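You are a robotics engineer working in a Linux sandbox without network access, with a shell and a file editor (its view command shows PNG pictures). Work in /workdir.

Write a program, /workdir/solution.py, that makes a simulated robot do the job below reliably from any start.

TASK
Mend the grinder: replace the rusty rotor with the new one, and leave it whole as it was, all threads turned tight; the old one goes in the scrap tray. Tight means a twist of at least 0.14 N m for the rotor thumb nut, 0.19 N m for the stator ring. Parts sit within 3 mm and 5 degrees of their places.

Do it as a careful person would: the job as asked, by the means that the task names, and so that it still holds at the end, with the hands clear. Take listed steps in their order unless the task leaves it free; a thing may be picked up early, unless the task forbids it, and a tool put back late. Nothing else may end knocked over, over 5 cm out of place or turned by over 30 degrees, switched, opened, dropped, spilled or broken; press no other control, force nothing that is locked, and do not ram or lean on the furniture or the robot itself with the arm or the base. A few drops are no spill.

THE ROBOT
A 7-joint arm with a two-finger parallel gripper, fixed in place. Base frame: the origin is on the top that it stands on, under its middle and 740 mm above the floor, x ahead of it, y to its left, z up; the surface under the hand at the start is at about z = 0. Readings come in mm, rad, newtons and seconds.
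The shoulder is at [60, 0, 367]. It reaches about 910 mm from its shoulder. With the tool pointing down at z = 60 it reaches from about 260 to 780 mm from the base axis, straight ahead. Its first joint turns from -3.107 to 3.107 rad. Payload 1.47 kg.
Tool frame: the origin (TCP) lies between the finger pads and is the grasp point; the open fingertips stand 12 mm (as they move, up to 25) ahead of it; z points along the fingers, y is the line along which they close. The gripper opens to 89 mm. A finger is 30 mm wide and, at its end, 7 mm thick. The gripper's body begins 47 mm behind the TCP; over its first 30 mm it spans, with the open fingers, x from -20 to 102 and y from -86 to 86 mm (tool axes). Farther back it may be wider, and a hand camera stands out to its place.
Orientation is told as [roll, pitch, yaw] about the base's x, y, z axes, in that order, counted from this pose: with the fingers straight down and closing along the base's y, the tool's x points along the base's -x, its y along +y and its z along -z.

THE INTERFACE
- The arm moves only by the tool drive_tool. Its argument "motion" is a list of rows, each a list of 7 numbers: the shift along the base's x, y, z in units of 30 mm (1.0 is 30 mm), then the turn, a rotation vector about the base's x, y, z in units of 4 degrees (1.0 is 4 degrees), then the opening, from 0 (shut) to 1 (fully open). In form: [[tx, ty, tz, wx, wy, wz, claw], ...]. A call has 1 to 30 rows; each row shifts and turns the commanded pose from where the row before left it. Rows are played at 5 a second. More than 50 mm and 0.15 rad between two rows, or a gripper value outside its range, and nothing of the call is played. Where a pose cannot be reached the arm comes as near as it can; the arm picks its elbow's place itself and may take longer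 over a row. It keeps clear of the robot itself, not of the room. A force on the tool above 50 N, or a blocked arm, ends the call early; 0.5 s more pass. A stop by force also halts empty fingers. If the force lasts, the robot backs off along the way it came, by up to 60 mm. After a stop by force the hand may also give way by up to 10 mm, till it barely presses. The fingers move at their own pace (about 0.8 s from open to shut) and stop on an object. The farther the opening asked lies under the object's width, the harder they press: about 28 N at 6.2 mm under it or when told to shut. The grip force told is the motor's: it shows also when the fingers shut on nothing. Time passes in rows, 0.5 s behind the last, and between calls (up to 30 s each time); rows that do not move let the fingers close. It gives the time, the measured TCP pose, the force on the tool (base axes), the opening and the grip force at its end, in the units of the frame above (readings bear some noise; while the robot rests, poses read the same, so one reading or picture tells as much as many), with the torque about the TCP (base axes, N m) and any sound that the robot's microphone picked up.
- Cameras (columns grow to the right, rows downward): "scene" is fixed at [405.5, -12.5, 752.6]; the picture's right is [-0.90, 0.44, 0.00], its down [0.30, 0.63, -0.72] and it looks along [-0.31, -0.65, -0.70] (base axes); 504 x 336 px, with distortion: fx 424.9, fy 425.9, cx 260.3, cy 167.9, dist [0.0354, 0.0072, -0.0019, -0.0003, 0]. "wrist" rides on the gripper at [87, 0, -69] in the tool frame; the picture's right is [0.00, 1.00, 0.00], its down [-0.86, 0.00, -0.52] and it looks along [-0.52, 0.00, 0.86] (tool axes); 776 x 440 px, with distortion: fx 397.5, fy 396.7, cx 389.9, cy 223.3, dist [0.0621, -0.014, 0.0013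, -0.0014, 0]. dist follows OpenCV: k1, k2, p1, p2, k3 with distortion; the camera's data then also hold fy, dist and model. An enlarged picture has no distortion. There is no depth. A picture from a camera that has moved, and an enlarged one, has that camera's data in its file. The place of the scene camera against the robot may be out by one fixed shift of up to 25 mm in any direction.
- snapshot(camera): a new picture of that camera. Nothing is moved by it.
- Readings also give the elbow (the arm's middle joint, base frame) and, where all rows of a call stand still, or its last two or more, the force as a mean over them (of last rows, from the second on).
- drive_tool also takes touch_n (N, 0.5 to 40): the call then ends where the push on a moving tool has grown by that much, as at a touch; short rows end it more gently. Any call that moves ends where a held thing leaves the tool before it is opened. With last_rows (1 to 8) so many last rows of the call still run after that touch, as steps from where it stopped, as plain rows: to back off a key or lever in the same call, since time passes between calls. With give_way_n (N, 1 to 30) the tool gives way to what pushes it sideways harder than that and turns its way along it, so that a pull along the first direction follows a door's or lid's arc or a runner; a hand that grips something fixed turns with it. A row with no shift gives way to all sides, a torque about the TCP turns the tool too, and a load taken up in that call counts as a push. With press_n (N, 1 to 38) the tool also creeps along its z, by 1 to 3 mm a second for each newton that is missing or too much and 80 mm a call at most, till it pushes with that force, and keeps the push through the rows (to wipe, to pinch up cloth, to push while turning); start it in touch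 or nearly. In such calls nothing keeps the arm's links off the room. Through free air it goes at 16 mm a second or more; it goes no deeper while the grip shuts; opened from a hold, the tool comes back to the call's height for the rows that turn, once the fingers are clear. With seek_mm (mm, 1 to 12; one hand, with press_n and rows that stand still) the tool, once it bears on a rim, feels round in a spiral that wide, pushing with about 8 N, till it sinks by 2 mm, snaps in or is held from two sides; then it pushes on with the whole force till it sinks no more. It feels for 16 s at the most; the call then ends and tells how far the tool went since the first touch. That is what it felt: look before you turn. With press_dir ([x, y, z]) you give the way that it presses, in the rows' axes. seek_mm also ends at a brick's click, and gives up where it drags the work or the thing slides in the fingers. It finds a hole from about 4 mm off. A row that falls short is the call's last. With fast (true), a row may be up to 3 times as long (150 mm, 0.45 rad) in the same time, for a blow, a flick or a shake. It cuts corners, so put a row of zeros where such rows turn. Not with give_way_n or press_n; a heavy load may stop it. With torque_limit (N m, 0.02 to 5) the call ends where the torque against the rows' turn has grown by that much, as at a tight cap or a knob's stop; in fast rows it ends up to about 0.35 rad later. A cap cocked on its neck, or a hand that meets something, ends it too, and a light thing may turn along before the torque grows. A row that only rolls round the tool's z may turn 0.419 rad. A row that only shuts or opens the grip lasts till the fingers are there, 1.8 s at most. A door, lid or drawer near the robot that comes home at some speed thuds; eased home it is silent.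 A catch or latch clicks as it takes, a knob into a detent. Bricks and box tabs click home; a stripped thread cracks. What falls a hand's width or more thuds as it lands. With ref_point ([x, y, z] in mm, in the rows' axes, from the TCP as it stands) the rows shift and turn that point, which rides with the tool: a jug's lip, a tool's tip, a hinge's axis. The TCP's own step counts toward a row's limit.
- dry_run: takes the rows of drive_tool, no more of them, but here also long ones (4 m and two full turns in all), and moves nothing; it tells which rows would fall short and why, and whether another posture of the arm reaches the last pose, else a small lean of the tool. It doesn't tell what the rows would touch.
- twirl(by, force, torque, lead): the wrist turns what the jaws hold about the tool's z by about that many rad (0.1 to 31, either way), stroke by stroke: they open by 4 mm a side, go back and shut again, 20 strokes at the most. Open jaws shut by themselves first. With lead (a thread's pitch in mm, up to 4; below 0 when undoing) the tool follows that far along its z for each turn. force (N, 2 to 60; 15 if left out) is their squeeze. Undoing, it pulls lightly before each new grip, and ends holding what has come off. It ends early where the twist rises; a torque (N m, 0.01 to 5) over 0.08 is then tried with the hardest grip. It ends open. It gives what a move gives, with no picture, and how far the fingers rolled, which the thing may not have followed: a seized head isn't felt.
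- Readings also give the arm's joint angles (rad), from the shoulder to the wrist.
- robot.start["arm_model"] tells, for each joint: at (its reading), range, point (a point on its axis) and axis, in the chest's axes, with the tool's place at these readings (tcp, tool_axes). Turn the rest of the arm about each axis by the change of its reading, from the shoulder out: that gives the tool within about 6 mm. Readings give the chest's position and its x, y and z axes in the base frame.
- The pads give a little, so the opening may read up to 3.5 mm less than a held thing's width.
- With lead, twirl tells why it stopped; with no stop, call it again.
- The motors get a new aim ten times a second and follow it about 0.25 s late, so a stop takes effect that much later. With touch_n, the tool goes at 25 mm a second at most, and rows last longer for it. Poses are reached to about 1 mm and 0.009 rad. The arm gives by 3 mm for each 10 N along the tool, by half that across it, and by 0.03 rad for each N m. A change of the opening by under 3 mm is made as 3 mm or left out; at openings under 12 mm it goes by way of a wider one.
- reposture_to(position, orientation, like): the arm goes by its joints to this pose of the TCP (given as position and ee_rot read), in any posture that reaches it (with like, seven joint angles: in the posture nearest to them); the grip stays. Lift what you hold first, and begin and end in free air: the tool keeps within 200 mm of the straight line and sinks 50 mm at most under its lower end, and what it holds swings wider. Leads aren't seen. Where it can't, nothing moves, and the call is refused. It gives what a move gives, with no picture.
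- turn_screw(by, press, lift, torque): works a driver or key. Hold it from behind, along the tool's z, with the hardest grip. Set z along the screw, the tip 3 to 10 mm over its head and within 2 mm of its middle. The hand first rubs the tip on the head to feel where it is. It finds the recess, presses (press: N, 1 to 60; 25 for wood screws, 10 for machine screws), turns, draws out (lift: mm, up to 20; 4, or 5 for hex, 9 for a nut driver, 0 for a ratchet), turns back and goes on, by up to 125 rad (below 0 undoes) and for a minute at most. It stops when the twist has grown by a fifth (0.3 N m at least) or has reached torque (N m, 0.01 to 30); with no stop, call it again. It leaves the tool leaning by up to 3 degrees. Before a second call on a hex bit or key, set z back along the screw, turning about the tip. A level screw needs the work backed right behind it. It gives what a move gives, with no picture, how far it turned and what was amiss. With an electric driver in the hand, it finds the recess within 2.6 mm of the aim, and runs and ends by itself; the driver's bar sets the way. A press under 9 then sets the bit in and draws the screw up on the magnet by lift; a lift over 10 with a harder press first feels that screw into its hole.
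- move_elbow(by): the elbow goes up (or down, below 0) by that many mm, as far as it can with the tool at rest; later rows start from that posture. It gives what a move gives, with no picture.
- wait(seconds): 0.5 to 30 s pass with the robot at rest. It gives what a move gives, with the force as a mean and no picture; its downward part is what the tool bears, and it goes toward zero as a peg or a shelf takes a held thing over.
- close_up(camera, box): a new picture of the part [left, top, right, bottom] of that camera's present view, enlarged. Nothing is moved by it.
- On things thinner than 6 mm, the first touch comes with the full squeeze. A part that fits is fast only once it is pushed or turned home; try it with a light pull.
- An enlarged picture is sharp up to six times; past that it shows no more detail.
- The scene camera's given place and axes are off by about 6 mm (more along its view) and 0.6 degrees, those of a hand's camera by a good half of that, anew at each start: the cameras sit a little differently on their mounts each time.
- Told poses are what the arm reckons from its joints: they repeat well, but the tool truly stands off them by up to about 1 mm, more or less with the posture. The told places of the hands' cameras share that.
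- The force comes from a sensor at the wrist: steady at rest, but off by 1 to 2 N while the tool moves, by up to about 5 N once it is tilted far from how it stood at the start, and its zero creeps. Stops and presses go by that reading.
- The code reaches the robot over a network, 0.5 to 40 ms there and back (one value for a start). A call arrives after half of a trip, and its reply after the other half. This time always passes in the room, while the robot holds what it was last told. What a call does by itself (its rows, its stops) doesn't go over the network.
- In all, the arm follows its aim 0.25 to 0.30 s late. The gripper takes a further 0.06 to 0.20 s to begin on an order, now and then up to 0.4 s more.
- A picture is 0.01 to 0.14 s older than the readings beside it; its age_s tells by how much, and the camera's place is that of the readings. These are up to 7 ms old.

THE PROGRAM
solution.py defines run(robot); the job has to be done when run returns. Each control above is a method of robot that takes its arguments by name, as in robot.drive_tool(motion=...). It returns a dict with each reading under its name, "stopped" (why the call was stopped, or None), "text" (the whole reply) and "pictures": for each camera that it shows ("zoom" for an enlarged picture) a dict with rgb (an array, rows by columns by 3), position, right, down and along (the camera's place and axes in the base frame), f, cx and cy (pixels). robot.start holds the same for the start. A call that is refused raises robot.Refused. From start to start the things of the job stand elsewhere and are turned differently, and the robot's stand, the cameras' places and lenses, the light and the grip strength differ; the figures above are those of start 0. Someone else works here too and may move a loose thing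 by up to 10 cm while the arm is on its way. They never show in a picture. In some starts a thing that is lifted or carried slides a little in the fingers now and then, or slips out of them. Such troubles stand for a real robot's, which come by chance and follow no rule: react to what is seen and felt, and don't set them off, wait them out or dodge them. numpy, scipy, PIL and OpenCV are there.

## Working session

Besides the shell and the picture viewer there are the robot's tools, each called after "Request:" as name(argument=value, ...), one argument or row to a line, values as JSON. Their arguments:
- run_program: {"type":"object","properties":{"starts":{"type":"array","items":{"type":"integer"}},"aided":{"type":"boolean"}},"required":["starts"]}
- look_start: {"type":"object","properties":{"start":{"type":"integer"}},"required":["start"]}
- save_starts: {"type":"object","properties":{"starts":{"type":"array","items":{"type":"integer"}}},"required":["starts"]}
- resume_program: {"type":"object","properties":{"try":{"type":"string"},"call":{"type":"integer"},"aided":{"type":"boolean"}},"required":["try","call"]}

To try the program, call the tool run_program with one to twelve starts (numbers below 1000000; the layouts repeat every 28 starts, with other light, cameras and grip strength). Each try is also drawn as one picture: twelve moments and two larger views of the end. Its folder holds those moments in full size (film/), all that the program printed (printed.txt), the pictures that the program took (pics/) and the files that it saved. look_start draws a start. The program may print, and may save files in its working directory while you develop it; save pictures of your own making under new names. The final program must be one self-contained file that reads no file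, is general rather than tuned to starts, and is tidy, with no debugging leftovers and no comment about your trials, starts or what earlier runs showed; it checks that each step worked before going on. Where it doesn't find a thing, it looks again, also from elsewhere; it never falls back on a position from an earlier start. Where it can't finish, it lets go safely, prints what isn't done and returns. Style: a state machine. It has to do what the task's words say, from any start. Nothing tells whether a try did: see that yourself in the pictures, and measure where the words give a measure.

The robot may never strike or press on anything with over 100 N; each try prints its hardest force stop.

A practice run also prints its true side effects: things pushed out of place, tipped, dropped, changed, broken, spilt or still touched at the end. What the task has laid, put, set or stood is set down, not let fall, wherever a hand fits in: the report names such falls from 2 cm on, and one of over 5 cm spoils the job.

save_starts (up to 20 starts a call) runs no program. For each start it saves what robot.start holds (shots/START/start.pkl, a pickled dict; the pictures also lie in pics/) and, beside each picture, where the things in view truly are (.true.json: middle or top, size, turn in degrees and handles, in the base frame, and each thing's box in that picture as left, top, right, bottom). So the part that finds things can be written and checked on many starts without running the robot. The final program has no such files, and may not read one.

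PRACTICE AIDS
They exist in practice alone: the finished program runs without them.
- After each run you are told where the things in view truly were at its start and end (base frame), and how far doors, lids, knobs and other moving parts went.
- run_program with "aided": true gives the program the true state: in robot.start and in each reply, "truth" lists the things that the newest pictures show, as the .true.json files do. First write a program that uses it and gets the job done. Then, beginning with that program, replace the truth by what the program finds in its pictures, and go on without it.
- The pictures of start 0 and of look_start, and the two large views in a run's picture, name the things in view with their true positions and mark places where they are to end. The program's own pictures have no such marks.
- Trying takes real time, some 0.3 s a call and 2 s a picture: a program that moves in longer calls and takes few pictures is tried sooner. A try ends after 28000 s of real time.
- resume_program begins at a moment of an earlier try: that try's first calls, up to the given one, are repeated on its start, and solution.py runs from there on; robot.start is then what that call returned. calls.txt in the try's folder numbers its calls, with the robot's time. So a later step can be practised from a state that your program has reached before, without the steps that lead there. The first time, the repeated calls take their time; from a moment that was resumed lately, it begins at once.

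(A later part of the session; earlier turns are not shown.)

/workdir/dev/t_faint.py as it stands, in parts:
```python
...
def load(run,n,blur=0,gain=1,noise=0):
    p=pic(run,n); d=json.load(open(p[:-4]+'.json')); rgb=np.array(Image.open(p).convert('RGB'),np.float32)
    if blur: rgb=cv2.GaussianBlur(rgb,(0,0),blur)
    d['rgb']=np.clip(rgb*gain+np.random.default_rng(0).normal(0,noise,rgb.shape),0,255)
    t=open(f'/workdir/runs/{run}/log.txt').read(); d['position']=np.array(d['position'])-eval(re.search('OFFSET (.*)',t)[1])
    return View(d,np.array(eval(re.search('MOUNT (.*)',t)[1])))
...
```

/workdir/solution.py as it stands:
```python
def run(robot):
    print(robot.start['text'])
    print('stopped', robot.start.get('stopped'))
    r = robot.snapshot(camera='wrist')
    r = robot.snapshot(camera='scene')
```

View /workdir/runs/080_start382/film.png

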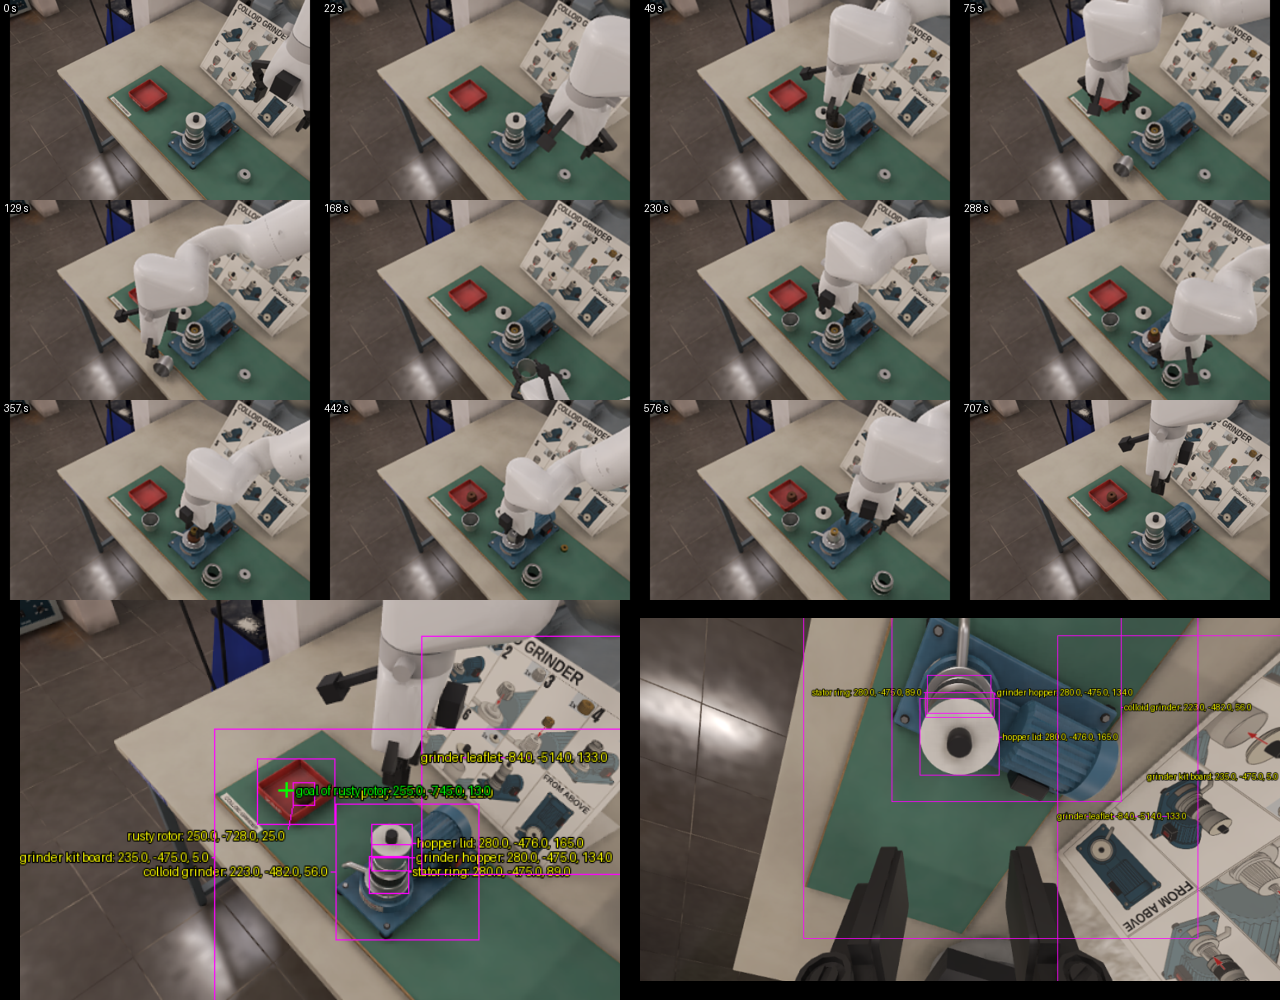

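Request:
resume_program(
  try="runs/080_start383",
  call=146,
)

```text
start 383: the program ran to its end; ended at 227 s after 2 calls; force stops 0; side effects: wc nut on the floor; picture: runs/082_start383/film.png
truly, at the start (base frame, mm): new rotor middle [366.0, 57.0, 21.0], turned 152.0 degrees; grinder hopper middle [534.0, -67.0, 134.0], turned 135.0 degrees; hopper lid middle [534.0, -67.0, 165.0], turned 135.0 degrees; stator ring middle [534.0, -67.0, 89.0], turned 135.0 degrees; scrap top [707.0, -276.0, 13.0], turned 135.0 degrees
truly, at the end (base frame, mm): new rotor middle [366.0, 57.0, 21.0], turned 152.0 degrees; grinder hopper middle [654.0, -108.0, 34.0], turned 133.0 degrees; hopper lid middle [558.0, -220.0, 22.0], turned 139.0 degrees; rotor thumb nut middle [264.0, 60.0, 21.0], turned -30.0 degrees; stator ring middle [478.0, 52.0, 39.0], turned -163.0 degrees; rusty rotor middle [534.0, -67.0, 81.0], turned 135.0 degrees; scrap top [707.0, -276.0, 13.0], turned 135.0 degrees; colloid grinder middle [499.0, -113.0, 56.0], turned 135.0 degrees; grinder kit board middle [502.0, -99.0, 5.0], turned 135.0 degrees; grinder leaflet middle [369.0, -388.0, 133.0], turned 148.0 degrees; scrap tray middle [707.0, -276.0, 22.0], turned 135.0 degrees
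t: 227.0
position: [456.4, -53.6, 146.1]
ee_rot: [-0.002, -0.002, -1.277]
force: [0.7, 0.1, 0.3]
ft_torque: [0.0, 0.11, 0.01]
grip_width: 0.0
grip_force: 22.6
joint angles: [-0.48, 0.126, 0.339, 2.503, -0.087, 0.522, -1.932]
elbow: [144.0, -23.8, 652.0]
joints allow a turn about the tool's z of: [5.061, -1.222]
chest position: [0.0, 0.2, 366.9]
chest axes: [[1.0, 0.0, 0.0], [0.0, 1.0, 0.0], [0.0, 0.0, 1.0]]
stopped in row 5: the held thing left the tool; the commanded pose is now the measured one
stopped stopped in row 5: the held thing left the tool; the commanded pose is now the measured one
```

```bash
cd /workdir && cp solution.py dev/x_probe.py && cp dev/main_v10.py solution.py && cmp solution.py dev/main_v10.py && echo restored && ls runs | tail -4
```

```text
restored
080_start382
080_start383
081_start383
082_start383
```

Request:
run_program(
  starts=[384,385,386,387,388,389,390,391,392,393,394,395],
)

```text
start 384: the program ran to its end; ended at 570 s after 374 calls; force stops 0; side effects: none; picture: runs/083_start384/film.png
truly, at the start (base frame, mm): new rotor middle [419.0, 25.0, 21.0], turned 100.0 degrees; grinder hopper middle [640.0, -103.0, 134.0], turned 135.0 degrees; hopper lid middle [640.0, -103.0, 165.0], turned 135.0 degrees; stator ring middle [640.0, -103.0, 89.0], turned 135.0 degrees; scrap top [813.0, -311.0, 13.0], turned 135.0 degrees; colloid grinder middle [605.0, -148.0, 56.0], turned 135.0 degrees; grinder kit board middle [608.0, -134.0, 5.0], turned 135.0 degrees
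truly, at the end (base frame, mm): grinder hopper middle [640.0, -102.0, 134.0], turned 135.0 degrees; hopper lid middle [639.0, -102.0, 165.0], turned 134.0 degrees; stator ring middle [640.0, -103.0, 89.0], turned -164.0 degrees; rusty rotor middle [805.0, -307.0, 25.0], turned 126.0 degrees; scrap top [813.0, -311.0, 13.0], turned 135.0 degrees; colloid grinder middle [605.0, -148.0, 56.0], turned 135.0 degrees; grinder kit board middle [608.0, -134.0, 5.0], turned 135.0 degrees; scrap tray middle [813.0, -311.0, 22.0], turned 135.0 degrees
The grinder is whole and tight with its new rotor; the rusty one lies in the scrap tray.

start 385: the program ran to its end; ended at 526 s after 334 calls; force stops 0; side effects: none; picture: runs/083_start385/film.png
truly, at the start (base frame, mm): new rotor middle [11.0, 596.0, 21.0], turned 152.0 degrees; grinder hopper middle [180.0, 569.0, 134.0], turned 135.0 degrees; hopper lid middle [180.0, 569.0, 165.0], turned 135.0 degrees; stator ring middle [180.0, 569.0, 89.0], turned 135.0 degrees; scrap top [354.0, 361.0, 13.0], turned 135.0 degrees; colloid grinder middle [145.0, 524.0, 56.0], turned 135.0 degrees; grinder leaflet middle [-135.0, 395.0, 133.0], turned 136.0 degrees; grinder kit board middle [148.0, 537.0, 5.0], turned 135.0 degrees; scrap tray middle [354.0, 361.0, 22.0], turned 135.0 degrees
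truly, at the end (base frame, mm): grinder hopper middle [181.0, 570.0, 134.0], turned 135.0 degrees; hopper lid middle [181.0, 570.0, 165.0], turned 135.0 degrees; stator ring middle [180.0, 569.0, 89.0], turned -166.0 degrees; rusty rotor middle [354.0, 360.0, 25.0], turned 108.0 degrees; scrap top [354.0, 361.0, 13.0], turned 135.0 degrees; colloid grinder middle [145.0, 524.0, 56.0], turned 135.0 degrees; grinder kit board middle [149.0, 537.0, 5.0], turned 135.0 degrees; scrap tray middle [354.0, 361.0, 22.0], turned 135.0 degrees; grinder leaflet middle [-135.0, 395.0, 133.0], turned 136.0 degrees
The grinder is whole and tight with its new rotor; the rusty one lies in the scrap tray.

start 386: the program ran to its end; ended at 537 s after 355 calls; force stops 0; side effects: none; picture: runs/083_start386/film.png
truly, at the start (base frame, mm): new rotor middle [745.0, 186.0, 21.0], turned 106.0 degrees; grinder hopper middle [569.0, 32.0, 134.0], turned 45.0 degrees; hopper lid middle [569.0, 32.0, 165.0], turned 45.0 degrees; stator ring middle [569.0, 32.0, 89.0], turned 45.0 degrees; scrap top [361.0, -141.0, 13.0], turned 45.0 degrees; grinder leaflet middle [333.0, 295.0, 133.0], turned 52.0 degrees
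truly, at the end (base frame, mm): grinder hopper middle [570.0, 32.0, 134.0], turned 46.0 degrees; hopper lid middle [569.0, 32.0, 165.0], turned 45.0 degrees; stator ring middle [569.0, 32.0, 89.0], turned 111.0 degrees; rusty rotor middle [360.0, -142.0, 25.0], turned 16.0 degrees; scrap top [361.0, -141.0, 13.0], turned 45.0 degrees; colloid grinder middle [524.0, 67.0, 56.0], turned 45.0 degrees; grinder kit board middle [537.0, 64.0, 5.0], turned 45.0 degrees; scrap tray middle [361.0, -141.0, 22.0], turned 45.0 degrees; grinder leaflet middle [333.0, 295.0, 133.0], turned 52.0 degrees
The grinder is whole and tight with its new rotor; the rusty one lies in the scrap tray.

start 387: the program ran to its end; ended at 533 s after 338 calls; force stops 0; side effects: none; picture: runs/083_start387/film.png
truly, at the start (base frame, mm): new rotor middle [563.0, 103.0, 21.0], turned 72.0 degrees; grinder hopper middle [640.0, -103.0, 134.0], turned 135.0 degrees; hopper lid middle [640.0, -103.0, 165.0], turned 135.0 degrees; stator ring middle [640.0, -103.0, 89.0], turned 135.0 degrees; scrap top [813.0, -311.0, 13.0], turned 135.0 degrees
truly, at the end (base frame, mm): grinder hopper middle [640.0, -102.0, 134.0], turned 136.0 degrees; hopper lid middle [641.0, -102.0, 165.0], turned 135.0 degrees; stator ring middle [640.0, -103.0, 89.0], turned -153.0 degrees; rusty rotor middle [805.0, -306.0, 25.0], turned 125.0 degrees; scrap top [813.0, -311.0, 13.0], turned 135.0 degrees; colloid grinder middle [605.0, -148.0, 56.0], turned 135.0 degrees; grinder kit board middle [608.0, -134.0, 5.0], turned 135.0 degrees; scrap tray middle [813.0, -311.0, 22.0], turned 135.0 degrees
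The grinder is whole and tight with its new rotor; the rusty one lies in the scrap tray.

start 388: the program ran to its end; ended at 517 s after 336 calls; force stops 0; side effects: none; picture: runs/083_start388/film.png
truly, at the start (base frame, mm): new rotor middle [305.0, -393.0, 21.0], turned -142.0 degrees; grinder hopper middle [286.0, -534.0, 134.0], turned 45.0 degrees; hopper lid middle [286.0, -534.0, 165.0], turned 45.0 degrees; stator ring middle [286.0, -534.0, 89.0], turned 45.0 degrees; scrap top [78.0, -707.0, 13.0], turned 45.0 degrees; grinder leaflet middle [68.0, -313.0, 133.0], turned 46.0 degrees
truly, at the end (base frame, mm): grinder hopper middle [286.0, -534.0, 134.0], turned 39.0 degrees; hopper lid middle [286.0, -533.0, 165.0], turned 41.0 degrees; stator ring middle [286.0, -534.0, 89.0], turned 110.0 degrees; rusty rotor middle [77.0, -706.0, 25.0], turned 23.0 degrees; scrap top [78.0, -707.0, 13.0], turned 45.0 degrees; colloid grinder middle [241.0, -499.0, 56.0], turned 45.0 degrees; grinder kit board middle [255.0, -502.0, 5.0], turned 45.0 degrees; grinder leaflet middle [68.0, -313.0, 133.0], turned 46.0 degrees; scrap tray middle [78.0, -707.0, 22.0], turned 45.0 degrees
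The grinder is whole and tight with its new rotor; the rusty one lies in the scrap tray.

start 389: the program ran to its end; ended at 550 s after 351 calls; force stops 0; side effects: none; picture: runs/083_start389/film.png
truly, at the start (base frame, mm): new rotor middle [483.0, 537.0, 21.0], turned 5.0 degrees; grinder hopper middle [530.0, 375.0, 134.0], turned 90.0 degrees; hopper lid middle [530.0, 375.0, 165.0], turned 90.0 degrees; stator ring middle [530.0, 375.0, 89.0], turned 90.0 degrees; scrap top [505.0, 105.0, 13.0], turned 90.0 degrees; colloid grinder middle [473.0, 368.0, 56.0], turned 90.0 degrees; grinder leaflet middle [185.0, 413.0, 133.0], turned 83.0 degrees; grinder kit board middle [485.0, 375.0, 5.0], turned 90.0 degrees; scrap tray middle [505.0, 105.0, 22.0], turned 90.0 degrees
truly, at the end (base frame, mm): grinder hopper middle [531.0, 376.0, 134.0], turned 90.0 degrees; hopper lid middle [531.0, 376.0, 165.0], turned 90.0 degrees; stator ring middle [530.0, 375.0, 89.0], turned 148.0 degrees; rusty rotor middle [507.0, 105.0, 25.0], turned 65.0 degrees; scrap top [505.0, 105.0, 13.0], turned 90.0 degrees; colloid grinder middle [473.0, 368.0, 56.0], turned 90.0 degrees; grinder kit board middle [485.0, 375.0, 5.0], turned 90.0 degrees; scrap tray middle [505.0, 105.0, 22.0], turned 90.0 degrees; grinder leaflet middle [185.0, 413.0, 133.0], turned 83.0 degrees
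The grinder is whole and tight with its new rotor; the rusty one lies in the scrap tray.

start 390: the program ran to its end; ended at 539 s after 349 calls; force stops 0; side effects: none; picture: runs/083_start390/film.png
truly, at the start (base frame, mm): new rotor middle [208.0, 386.0, 21.0], turned -162.0 degrees; grinder hopper middle [425.0, 330.0, 134.0], turned 180.0 degrees; hopper lid middle [425.0, 330.0, 165.0], turned 180.0 degrees; stator ring middle [425.0, 330.0, 89.0], turned 180.0 degrees; scrap top [695.0, 305.0, 13.0], turned 180.0 degrees; colloid grinder middle [432.0, 273.0, 56.0], turned 180.0 degrees
truly, at the end (base frame, mm): grinder hopper middle [425.0, 330.0, 134.0], turned 180.0 degrees; hopper lid middle [425.0, 331.0, 165.0], turned -180.0 degrees; stator ring middle [425.0, 330.0, 89.0], turned -103.0 degrees; rusty rotor middle [694.0, 304.0, 25.0], turned 163.0 degrees; scrap top [695.0, 305.0, 13.0], turned 180.0 degrees; colloid grinder middle [432.0, 273.0, 56.0], turned 180.0 degrees; grinder kit board middle [425.0, 285.0, 5.0], turned 180.0 degrees; scrap tray middle [695.0, 305.0, 22.0], turned 180.0 degrees
The grinder is whole and tight with its new rotor; the rusty one lies in the scrap tray.

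start 391: the program ran to its end; ended at 538 s after 337 calls; force stops 0; side effects: none; picture: runs/083_start391/film.png
truly, at the start (base frame, mm): new rotor middle [364.0, -327.0, 21.0], turned 164.0 degrees; grinder hopper middle [330.0, -475.0, 134.0], turned 90.0 degrees; hopper lid middle [330.0, -475.0, 165.0], turned 90.0 degrees; stator ring middle [330.0, -475.0, 89.0], turned 90.0 degrees; scrap top [305.0, -745.0, 13.0], turned 90.0 degrees
truly, at the end (base frame, mm): grinder hopper middle [331.0, -476.0, 134.0], turned 90.0 degrees; hopper lid middle [331.0, -475.0, 165.0], turned 90.0 degrees; stator ring middle [330.0, -475.0, 89.0], turned 164.0 degrees; rusty rotor middle [299.0, -727.0, 25.0], turned 78.0 degrees; scrap top [305.0, -745.0, 13.0], turned 90.0 degrees; colloid grinder middle [273.0, -482.0, 56.0], turned 90.0 degrees; grinder kit board middle [285.0, -475.0, 5.0], turned 90.0 degrees; scrap tray middle [305.0, -745.0, 22.0], turned 90.0 degrees; grinder leaflet middle [-31.0, -464.0, 133.0], turned 74.0 degrees
The grinder is whole and tight with its new rotor; the rusty one lies in the scrap tray.

start 392: the program ran to its end; ended at 588 s after 366 calls; force stops 0; side effects: none; picture: runs/083_start392/film.png
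truly, at the start (base frame, mm): new rotor middle [171.0, -402.0, 21.0], turned -9.0 degrees; grinder hopper middle [230.0, -525.0, 134.0], turned 90.0 degrees; hopper lid middle [230.0, -525.0, 165.0], turned 90.0 degrees; stator ring middle [230.0, -525.0, 89.0], turned 90.0 degrees; scrap top [205.0, -795.0, 13.0], turned 90.0 degrees; colloid grinder middle [173.0, -532.0, 56.0], turned 90.0 degrees; grinder kit board middle [185.0, -525.0, 5.0], turned 90.0 degrees
truly, at the end (base frame, mm): grinder hopper middle [230.0, -523.0, 134.0], turned 90.0 degrees; hopper lid middle [230.0, -524.0, 165.0], turned 90.0 degrees; stator ring middle [230.0, -523.0, 89.0], turned 31.0 degrees; rusty rotor middle [201.0, -775.0, 25.0], turned 86.0 degrees; scrap top [205.0, -795.0, 13.0], turned 90.0 degrees; colloid grinder middle [173.0, -531.0, 56.0], turned 91.0 degrees; grinder kit board middle [185.0, -525.0, 5.0], turned 90.0 degrees; scrap tray middle [205.0, -795.0, 22.0], turned 90.0 degrees
The grinder is whole and tight with its new rotor; the rusty one lies in the scrap tray.

start 393: the program ran to its end; ended at 544 s after 351 calls; force stops 0; side effects: none; picture: runs/083_start393/film.png
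truly, at the start (base frame, mm): new rotor middle [328.0, -419.0, 21.0], turned 126.0 degrees; grinder hopper middle [330.0, -525.0, 134.0], turned 90.0 degrees; hopper lid middle [330.0, -525.0, 165.0], turned 90.0 degrees; stator ring middle [330.0, -525.0, 89.0], turned 90.0 degrees; scrap top [305.0, -795.0, 13.0], turned 90.0 degrees; grinder leaflet middle [5.0, -473.0, 133.0], turned 95.0 degrees
truly, at the end (base frame, mm): grinder hopper middle [330.0, -525.0, 134.0], turned 93.0 degrees; hopper lid middle [330.0, -526.0, 165.0], turned 90.0 degrees; stator ring middle [330.0, -525.0, 89.0], turned 162.0 degrees; rusty rotor middle [300.0, -785.0, 25.0], turned 76.0 degrees; scrap top [305.0, -795.0, 13.0], turned 90.0 degrees; colloid grinder middle [273.0, -532.0, 56.0], turned 90.0 degrees; grinder kit board middle [285.0, -525.0, 5.0], turned 90.0 degrees; grinder leaflet middle [5.0, -473.0, 133.0], turned 95.0 degrees; scrap tray middle [305.0, -795.0, 22.0], turned 90.0 degrees
The grinder is whole and tight with its new rotor; the rusty one lies in the scrap tray.

start 394: the program ran to its end; ended at 614 s after 398 calls; force stops 0; side effects: none; picture: runs/083_start394/film.png
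truly, at the start (base frame, mm): new rotor middle [210.0, -365.0, 21.0], turned -55.0 degrees; grinder hopper middle [280.0, -475.0, 134.0], turned 90.0 degrees; hopper lid middle [280.0, -475.0, 165.0], turned 90.0 degrees; stator ring middle [280.0, -475.0, 89.0], turned 90.0 degrees; scrap top [255.0, -745.0, 13.0], turned 90.0 degrees; grinder leaflet middle [-133.0, -553.0, 133.0], turned 94.0 degrees; colloid grinder middle [223.0, -482.0, 56.0], turned 90.0 degrees
truly, at the end (base frame, mm): grinder hopper middle [281.0, -472.0, 134.0], turned 98.0 degrees; hopper lid middle [281.0, -473.0, 165.0], turned 90.0 degrees; stator ring middle [280.0, -472.0, 89.0], turned 10.0 degrees; rusty rotor middle [251.0, -729.0, 25.0], turned 83.0 degrees; scrap top [255.0, -745.0, 13.0], turned 90.0 degrees; colloid grinder middle [223.0, -480.0, 56.0], turned 91.0 degrees; grinder kit board middle [235.0, -475.0, 5.0], turned 90.0 degrees; scrap tray middle [255.0, -745.0, 22.0], turned 90.0 degrees
The grinder is whole and tight with its new rotor; the rusty one lies in the scrap tray.

start 395: the program ran to its end; ended at 521 s after 335 calls; force stops 0; side effects: none; picture: runs/083_start395/film.png
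truly, at the start (base frame, mm): new rotor middle [299.0, -293.0, 21.0], turned 146.0 degrees; grinder hopper middle [330.0, -525.0, 134.0], turned 90.0 degrees; hopper lid middle [330.0, -525.0, 165.0], turned 90.0 degrees; stator ring middle [330.0, -525.0, 89.0], turned 90.0 degrees; scrap top [305.0, -795.0, 13.0], turned 90.0 degrees; colloid grinder middle [273.0, -532.0, 56.0], turned 90.0 degrees
truly, at the end (base frame, mm): grinder hopper middle [330.0, -525.0, 134.0], turned 92.0 degrees; hopper lid middle [330.0, -525.0, 165.0], turned 90.0 degrees; stator ring middle [330.0, -525.0, 89.0], turned 163.0 degrees; rusty rotor middle [298.0, -785.0, 25.0], turned 76.0 degrees; scrap top [305.0, -795.0, 13.0], turned 90.0 degrees; colloid grinder middle [273.0, -532.0, 56.0], turned 90.0 degrees; grinder kit board middle [285.0, -525.0, 5.0], turned 90.0 degrees; scrap tray middle [305.0, -795.0, 22.0], turned 90.0 degrees; grinder leaflet middle [-22.0, -505.0, 133.0], turned 86.0 degrees
The grinder is whole and tight with its new rotor; the rusty one lies in the scrap tray.
```

```bash
cd /workdir && for s in 391 392 394; do echo "== $s"; awk '/snapshot/{printf "%s@%s ", $1, $2}' runs/083_start$s/calls.txt; echo; done
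python3 - <<'E'
import json,glob,cv2,numpy as np
for s in (392,394):
    fs=sorted(glob.glob(f'runs/083_start{s}/pics/*_wrist.png'))
    print(s)
    for f in fs:
        j=json.load(open(f[:-4]+'.json')); print(f[-13:-10], np.round(j['position'],0).astype(int).tolist(), end='; ')
    print()
E
```

```text
== 391
4@4.8 7@8.5 10@10.7 13@14.1 16@17.6 19@21.0 22@24.4 25@31.9 28@35.5 31@38.9 35@43.2 38@48.0 44@57.1 48@60.8 52@65.8 55@70.1 61@78.7 66@85.4 70@91.1 92@135.3 98@142.9 103@152.3 107@156.6 151@240.3 157@247.3 161@253.7 164@256.6 168@261.5 171@268.5 178@277.1 183@283.4 187@288.3 190@294.3 198@320.5 201@324.5 205@329.0 208@335.3 260@423.9 263@428.4 267@434.0 270@439.7 302@494.7 305@497.3 309@503.9 312@508.7 319@516.5 322@519.5 326@523.6 329@529.1 336@536.6 
== 392
2@0.8 5@5.0 8@7.4 11@10.9 14@14.3 17@17.6 20@21.0 24@25.8 27@29.2 30@32.8 34@37.0 37@42.1 43@49.2 47@53.0 51@58.0 54@62.3 60@70.9 64@76.6 68@83.7 96@136.9 99@141.2 102@148.1 105@159.3 109@165.1 120@186.1 126@193.3 132@203.9 136@207.7 179@290.3 185@297.0 189@303.1 193@307.8 197@313.6 200@321.1 206@328.9 210@335.6 214@340.6 217@346.6 226@372.9 229@375.8 233@379.8 236@385.6 288@475.4 291@479.8 295@485.3 298@491.1 330@545.0 334@548.6 338@553.4 341@558.1 348@566.1 351@569.1 355@573.3 358@579.4 365@586.6 
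== 394
2@0.8 5@3.4 8@5.5 11@8.8 14@12.2 17@15.5 20@19.1 24@24.1 27@27.7 30@31.2 34@35.2 37@40.5 43@47.7 47@51.4 51@56.4 54@60.9 60@69.3 64@75.0 68@80.8 95@131.7 98@136.0 101@143.0 104@154.0 108@159.8 119@177.6 123@183.6 128@193.6 134@200.9 141@213.2 145@217.6 190@299.4 196@306.3 201@313.9 204@316.9 208@321.8 211@328.7 218@339.0 222@345.7 226@350.7 229@355.2 236@363.6 239@366.4 243@370.4 246@376.6 299@465.5 302@469.9 306@475.5 309@480.9 342@538.5 345@541.1 349@547.6 357@556.0 360@560.1 363@566.9 366@574.9 370@580.1 373@584.9 380@592.2 383@595.0 387@599.0 390@605.1 397@612.6 
392
000 [122, -335, 448]; 005 [33, -496, 399]; 009 [151, -478, 293]; 012 [214, -596, 390]; 016 [203, -595, 294]; 019 [282, -481, 359]; 023 [263, -443, 295]; 028 [347, -355, 369]; 031 [338, -659, 368]; 035 [258, -606, 331]; 040 [259, -606, 256]; 044 [189, -725, 142]; 051 [189, -726, 189]; 055 [257, -607, 303]; 060 [258, -606, 227]; 064 [316, -709, 189]; 072 [316, -710, 204]; 077 [144, -515, 263]; 082 [144, -514, 168]; 118 [272, -655, 318]; 121 [96, -554, 318]; 125 [356, -470, 319]; 129 [143, -514, 266]; 133 [144, -514, 171]; 146 [334, -313, 146]; 153 [335, -313, 213]; 160 [144, -514, 264]; 164 [144, -512, 189]; 213 [141, -314, 139]; 220 [141, -314, 181]; 224 [216, -847, 352]; 228 [258, -608, 241]; 233 [258, -605, 166]; 236 [211, -826, 180]; 243 [211, -827, 214]; 247 [249, -358, 182]; 251 [247, -359, 107]; 255 [306, -480, 213]; 265 [308, -478, 241]; 268 [140, -315, 181]; 272 [140, -315, 106]; 275 [295, -463, 212]; 331 [279, -594, 264]; 334 [333, -312, 213]; 339 [333, -313, 118]; 342 [294, -463, 230]; 376 [292, -584, 263]; 380 [317, -710, 203]; 384 [317, -711, 128]; 387 [258, -605, 252]; 395 [258, -605, 303]; 398 [188, -726, 188]; 402 [188, -727, 114]; 405 [258, -607, 277]; 412 [258, -606, 332]; 
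394
000 [-82, -483, 494]; 005 [123, -438, 399]; 008 [203, -439, 294]; 012 [281, -547, 389]; 015 [270, -547, 293]; 019 [332, -423, 358]; 022 [309, -389, 294]; 027 [398, -304, 369]; 031 [395, -639, 369]; 034 [317, -553, 331]; 039 [318, -553, 257]; 043 [246, -673, 142]; 050 [247, -674, 189]; 055 [317, -553, 303]; 060 [317, -552, 227]; 063 [374, -658, 188]; 071 [374, -657, 202]; 076 [194, -475, 263]; 081 [194, -474, 169]; 115 [338, -597, 319]; 119 [152, -520, 319]; 123 [399, -405, 319]; 127 [193, -474, 266]; 131 [194, -475, 172]; 144 [193, -474, 266]; 148 [193, -471, 172]; 154 [369, -283, 145]; 161 [369, -282, 213]; 169 [194, -474, 265]; 173 [194, -471, 190]; 224 [267, -188, 135]; 230 [267, -188, 181]; 236 [274, -813, 347]; 239 [316, -552, 241]; 243 [316, -550, 166]; 246 [266, -794, 166]; 254 [266, -794, 200]; 258 [250, -285, 180]; 263 [248, -286, 106]; 266 [336, -405, 212]; 273 [336, -405, 241]; 276 [267, -189, 181]; 281 [267, -189, 105]; 284 [335, -406, 212]; 341 [350, -523, 266]; 344 [361, -279, 213]; 348 [361, -279, 118]; 352 [335, -405, 230]; 387 [340, -537, 263]; 390 [377, -657, 203]; 394 [376, -657, 127]; 402 [385, -681, 318]; 405 [198, -607, 320]; 409 [444, -489, 319]; 412 [370, -664, 202]; 416 [371, -664, 127]; 419 [315, -551, 249]; 426 [315, -550, 303]; 429 [246, -674, 188]; 434 [246, -674, 113]; 437 [317, -550, 277]; 444 [317, -550, 331]; 
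```

View /workdir/runs/083_start394/film.png

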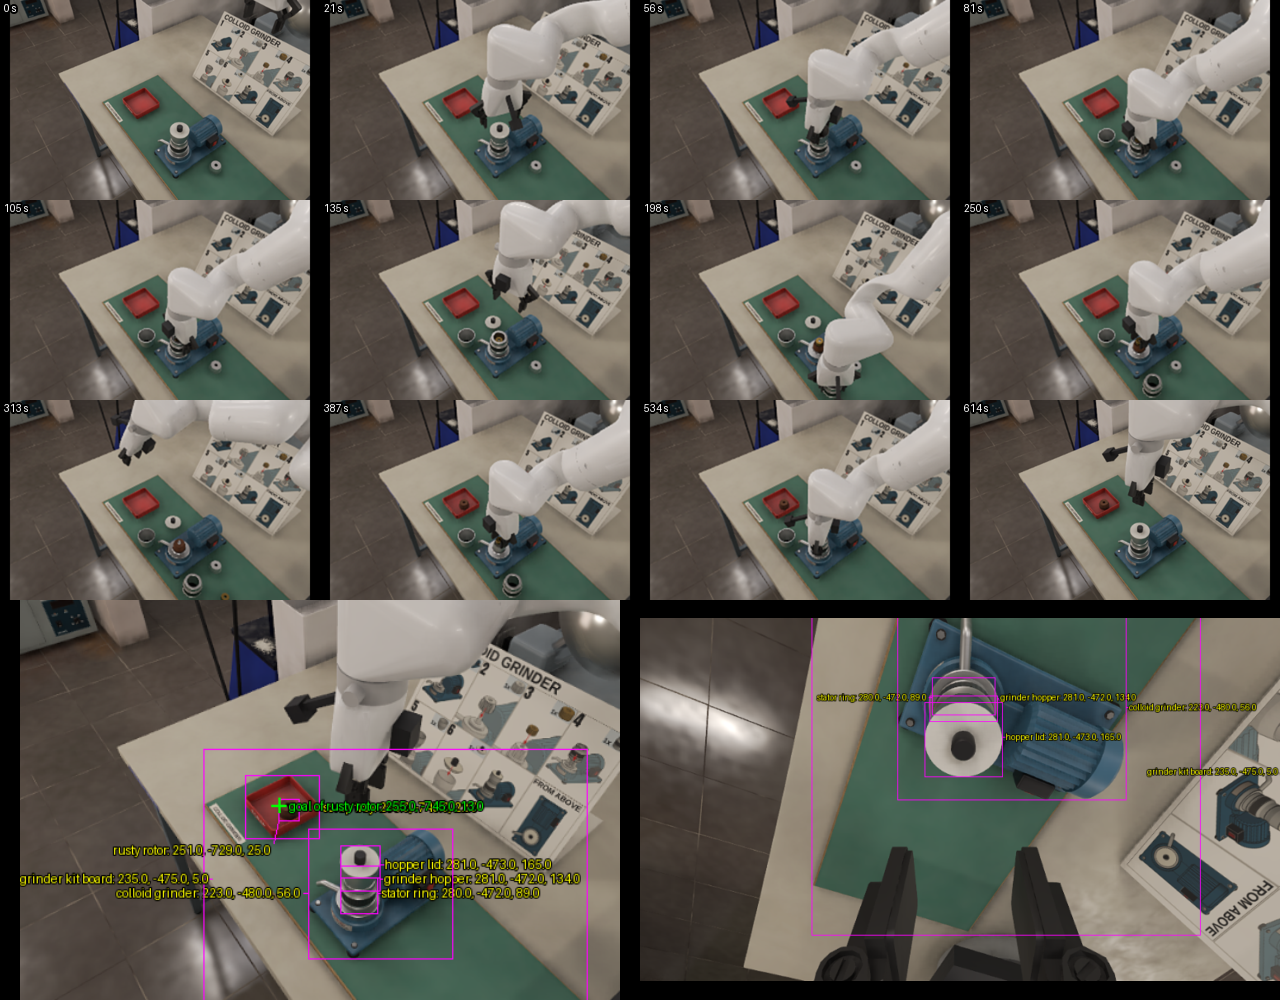

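```bash
cd /workdir && python3 - <<'E'
import cv2,numpy as np
sel=[(392,129),(392,412),(394,127),(394,144),(394,402),(394,444)]
ims=[]
for s,n in sel:
    im=cv2.imread(f'runs/083_start{s}/pics/{n:03d}_wrist.png'); cv2.putText(im,f'{s}/{n}',(8,28),0,1,(0,255,255),2); ims.append(im)
cv2.imwrite('/tmp/m39x.png',np.vstack([np.hstack(ims[i:i+2]) for i in range(0,6,2)]))
E
cmp solution.py dev/main_v10.py && cmp solution.py runs/083_start395/solution.py && echo "final file = tested file"
```

```text
final file = tested file
```

View /tmp/m39x.png

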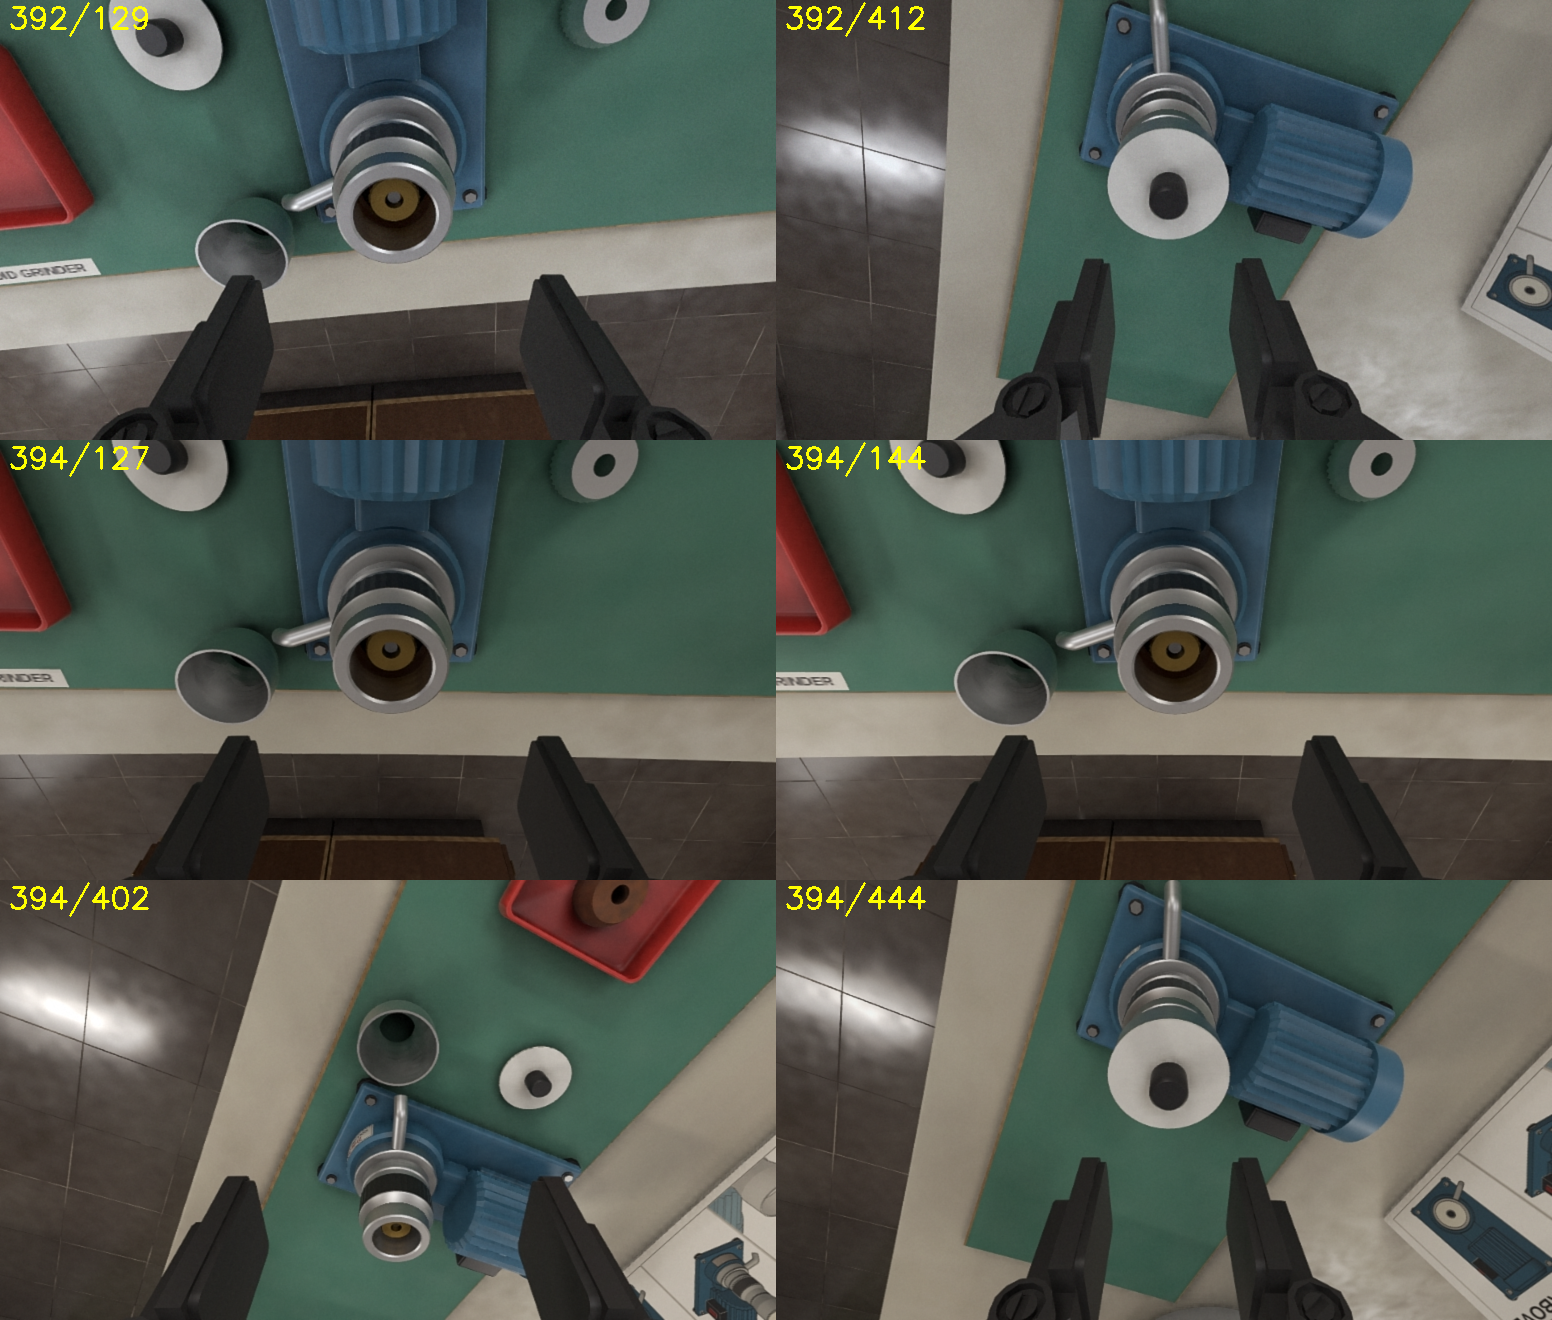

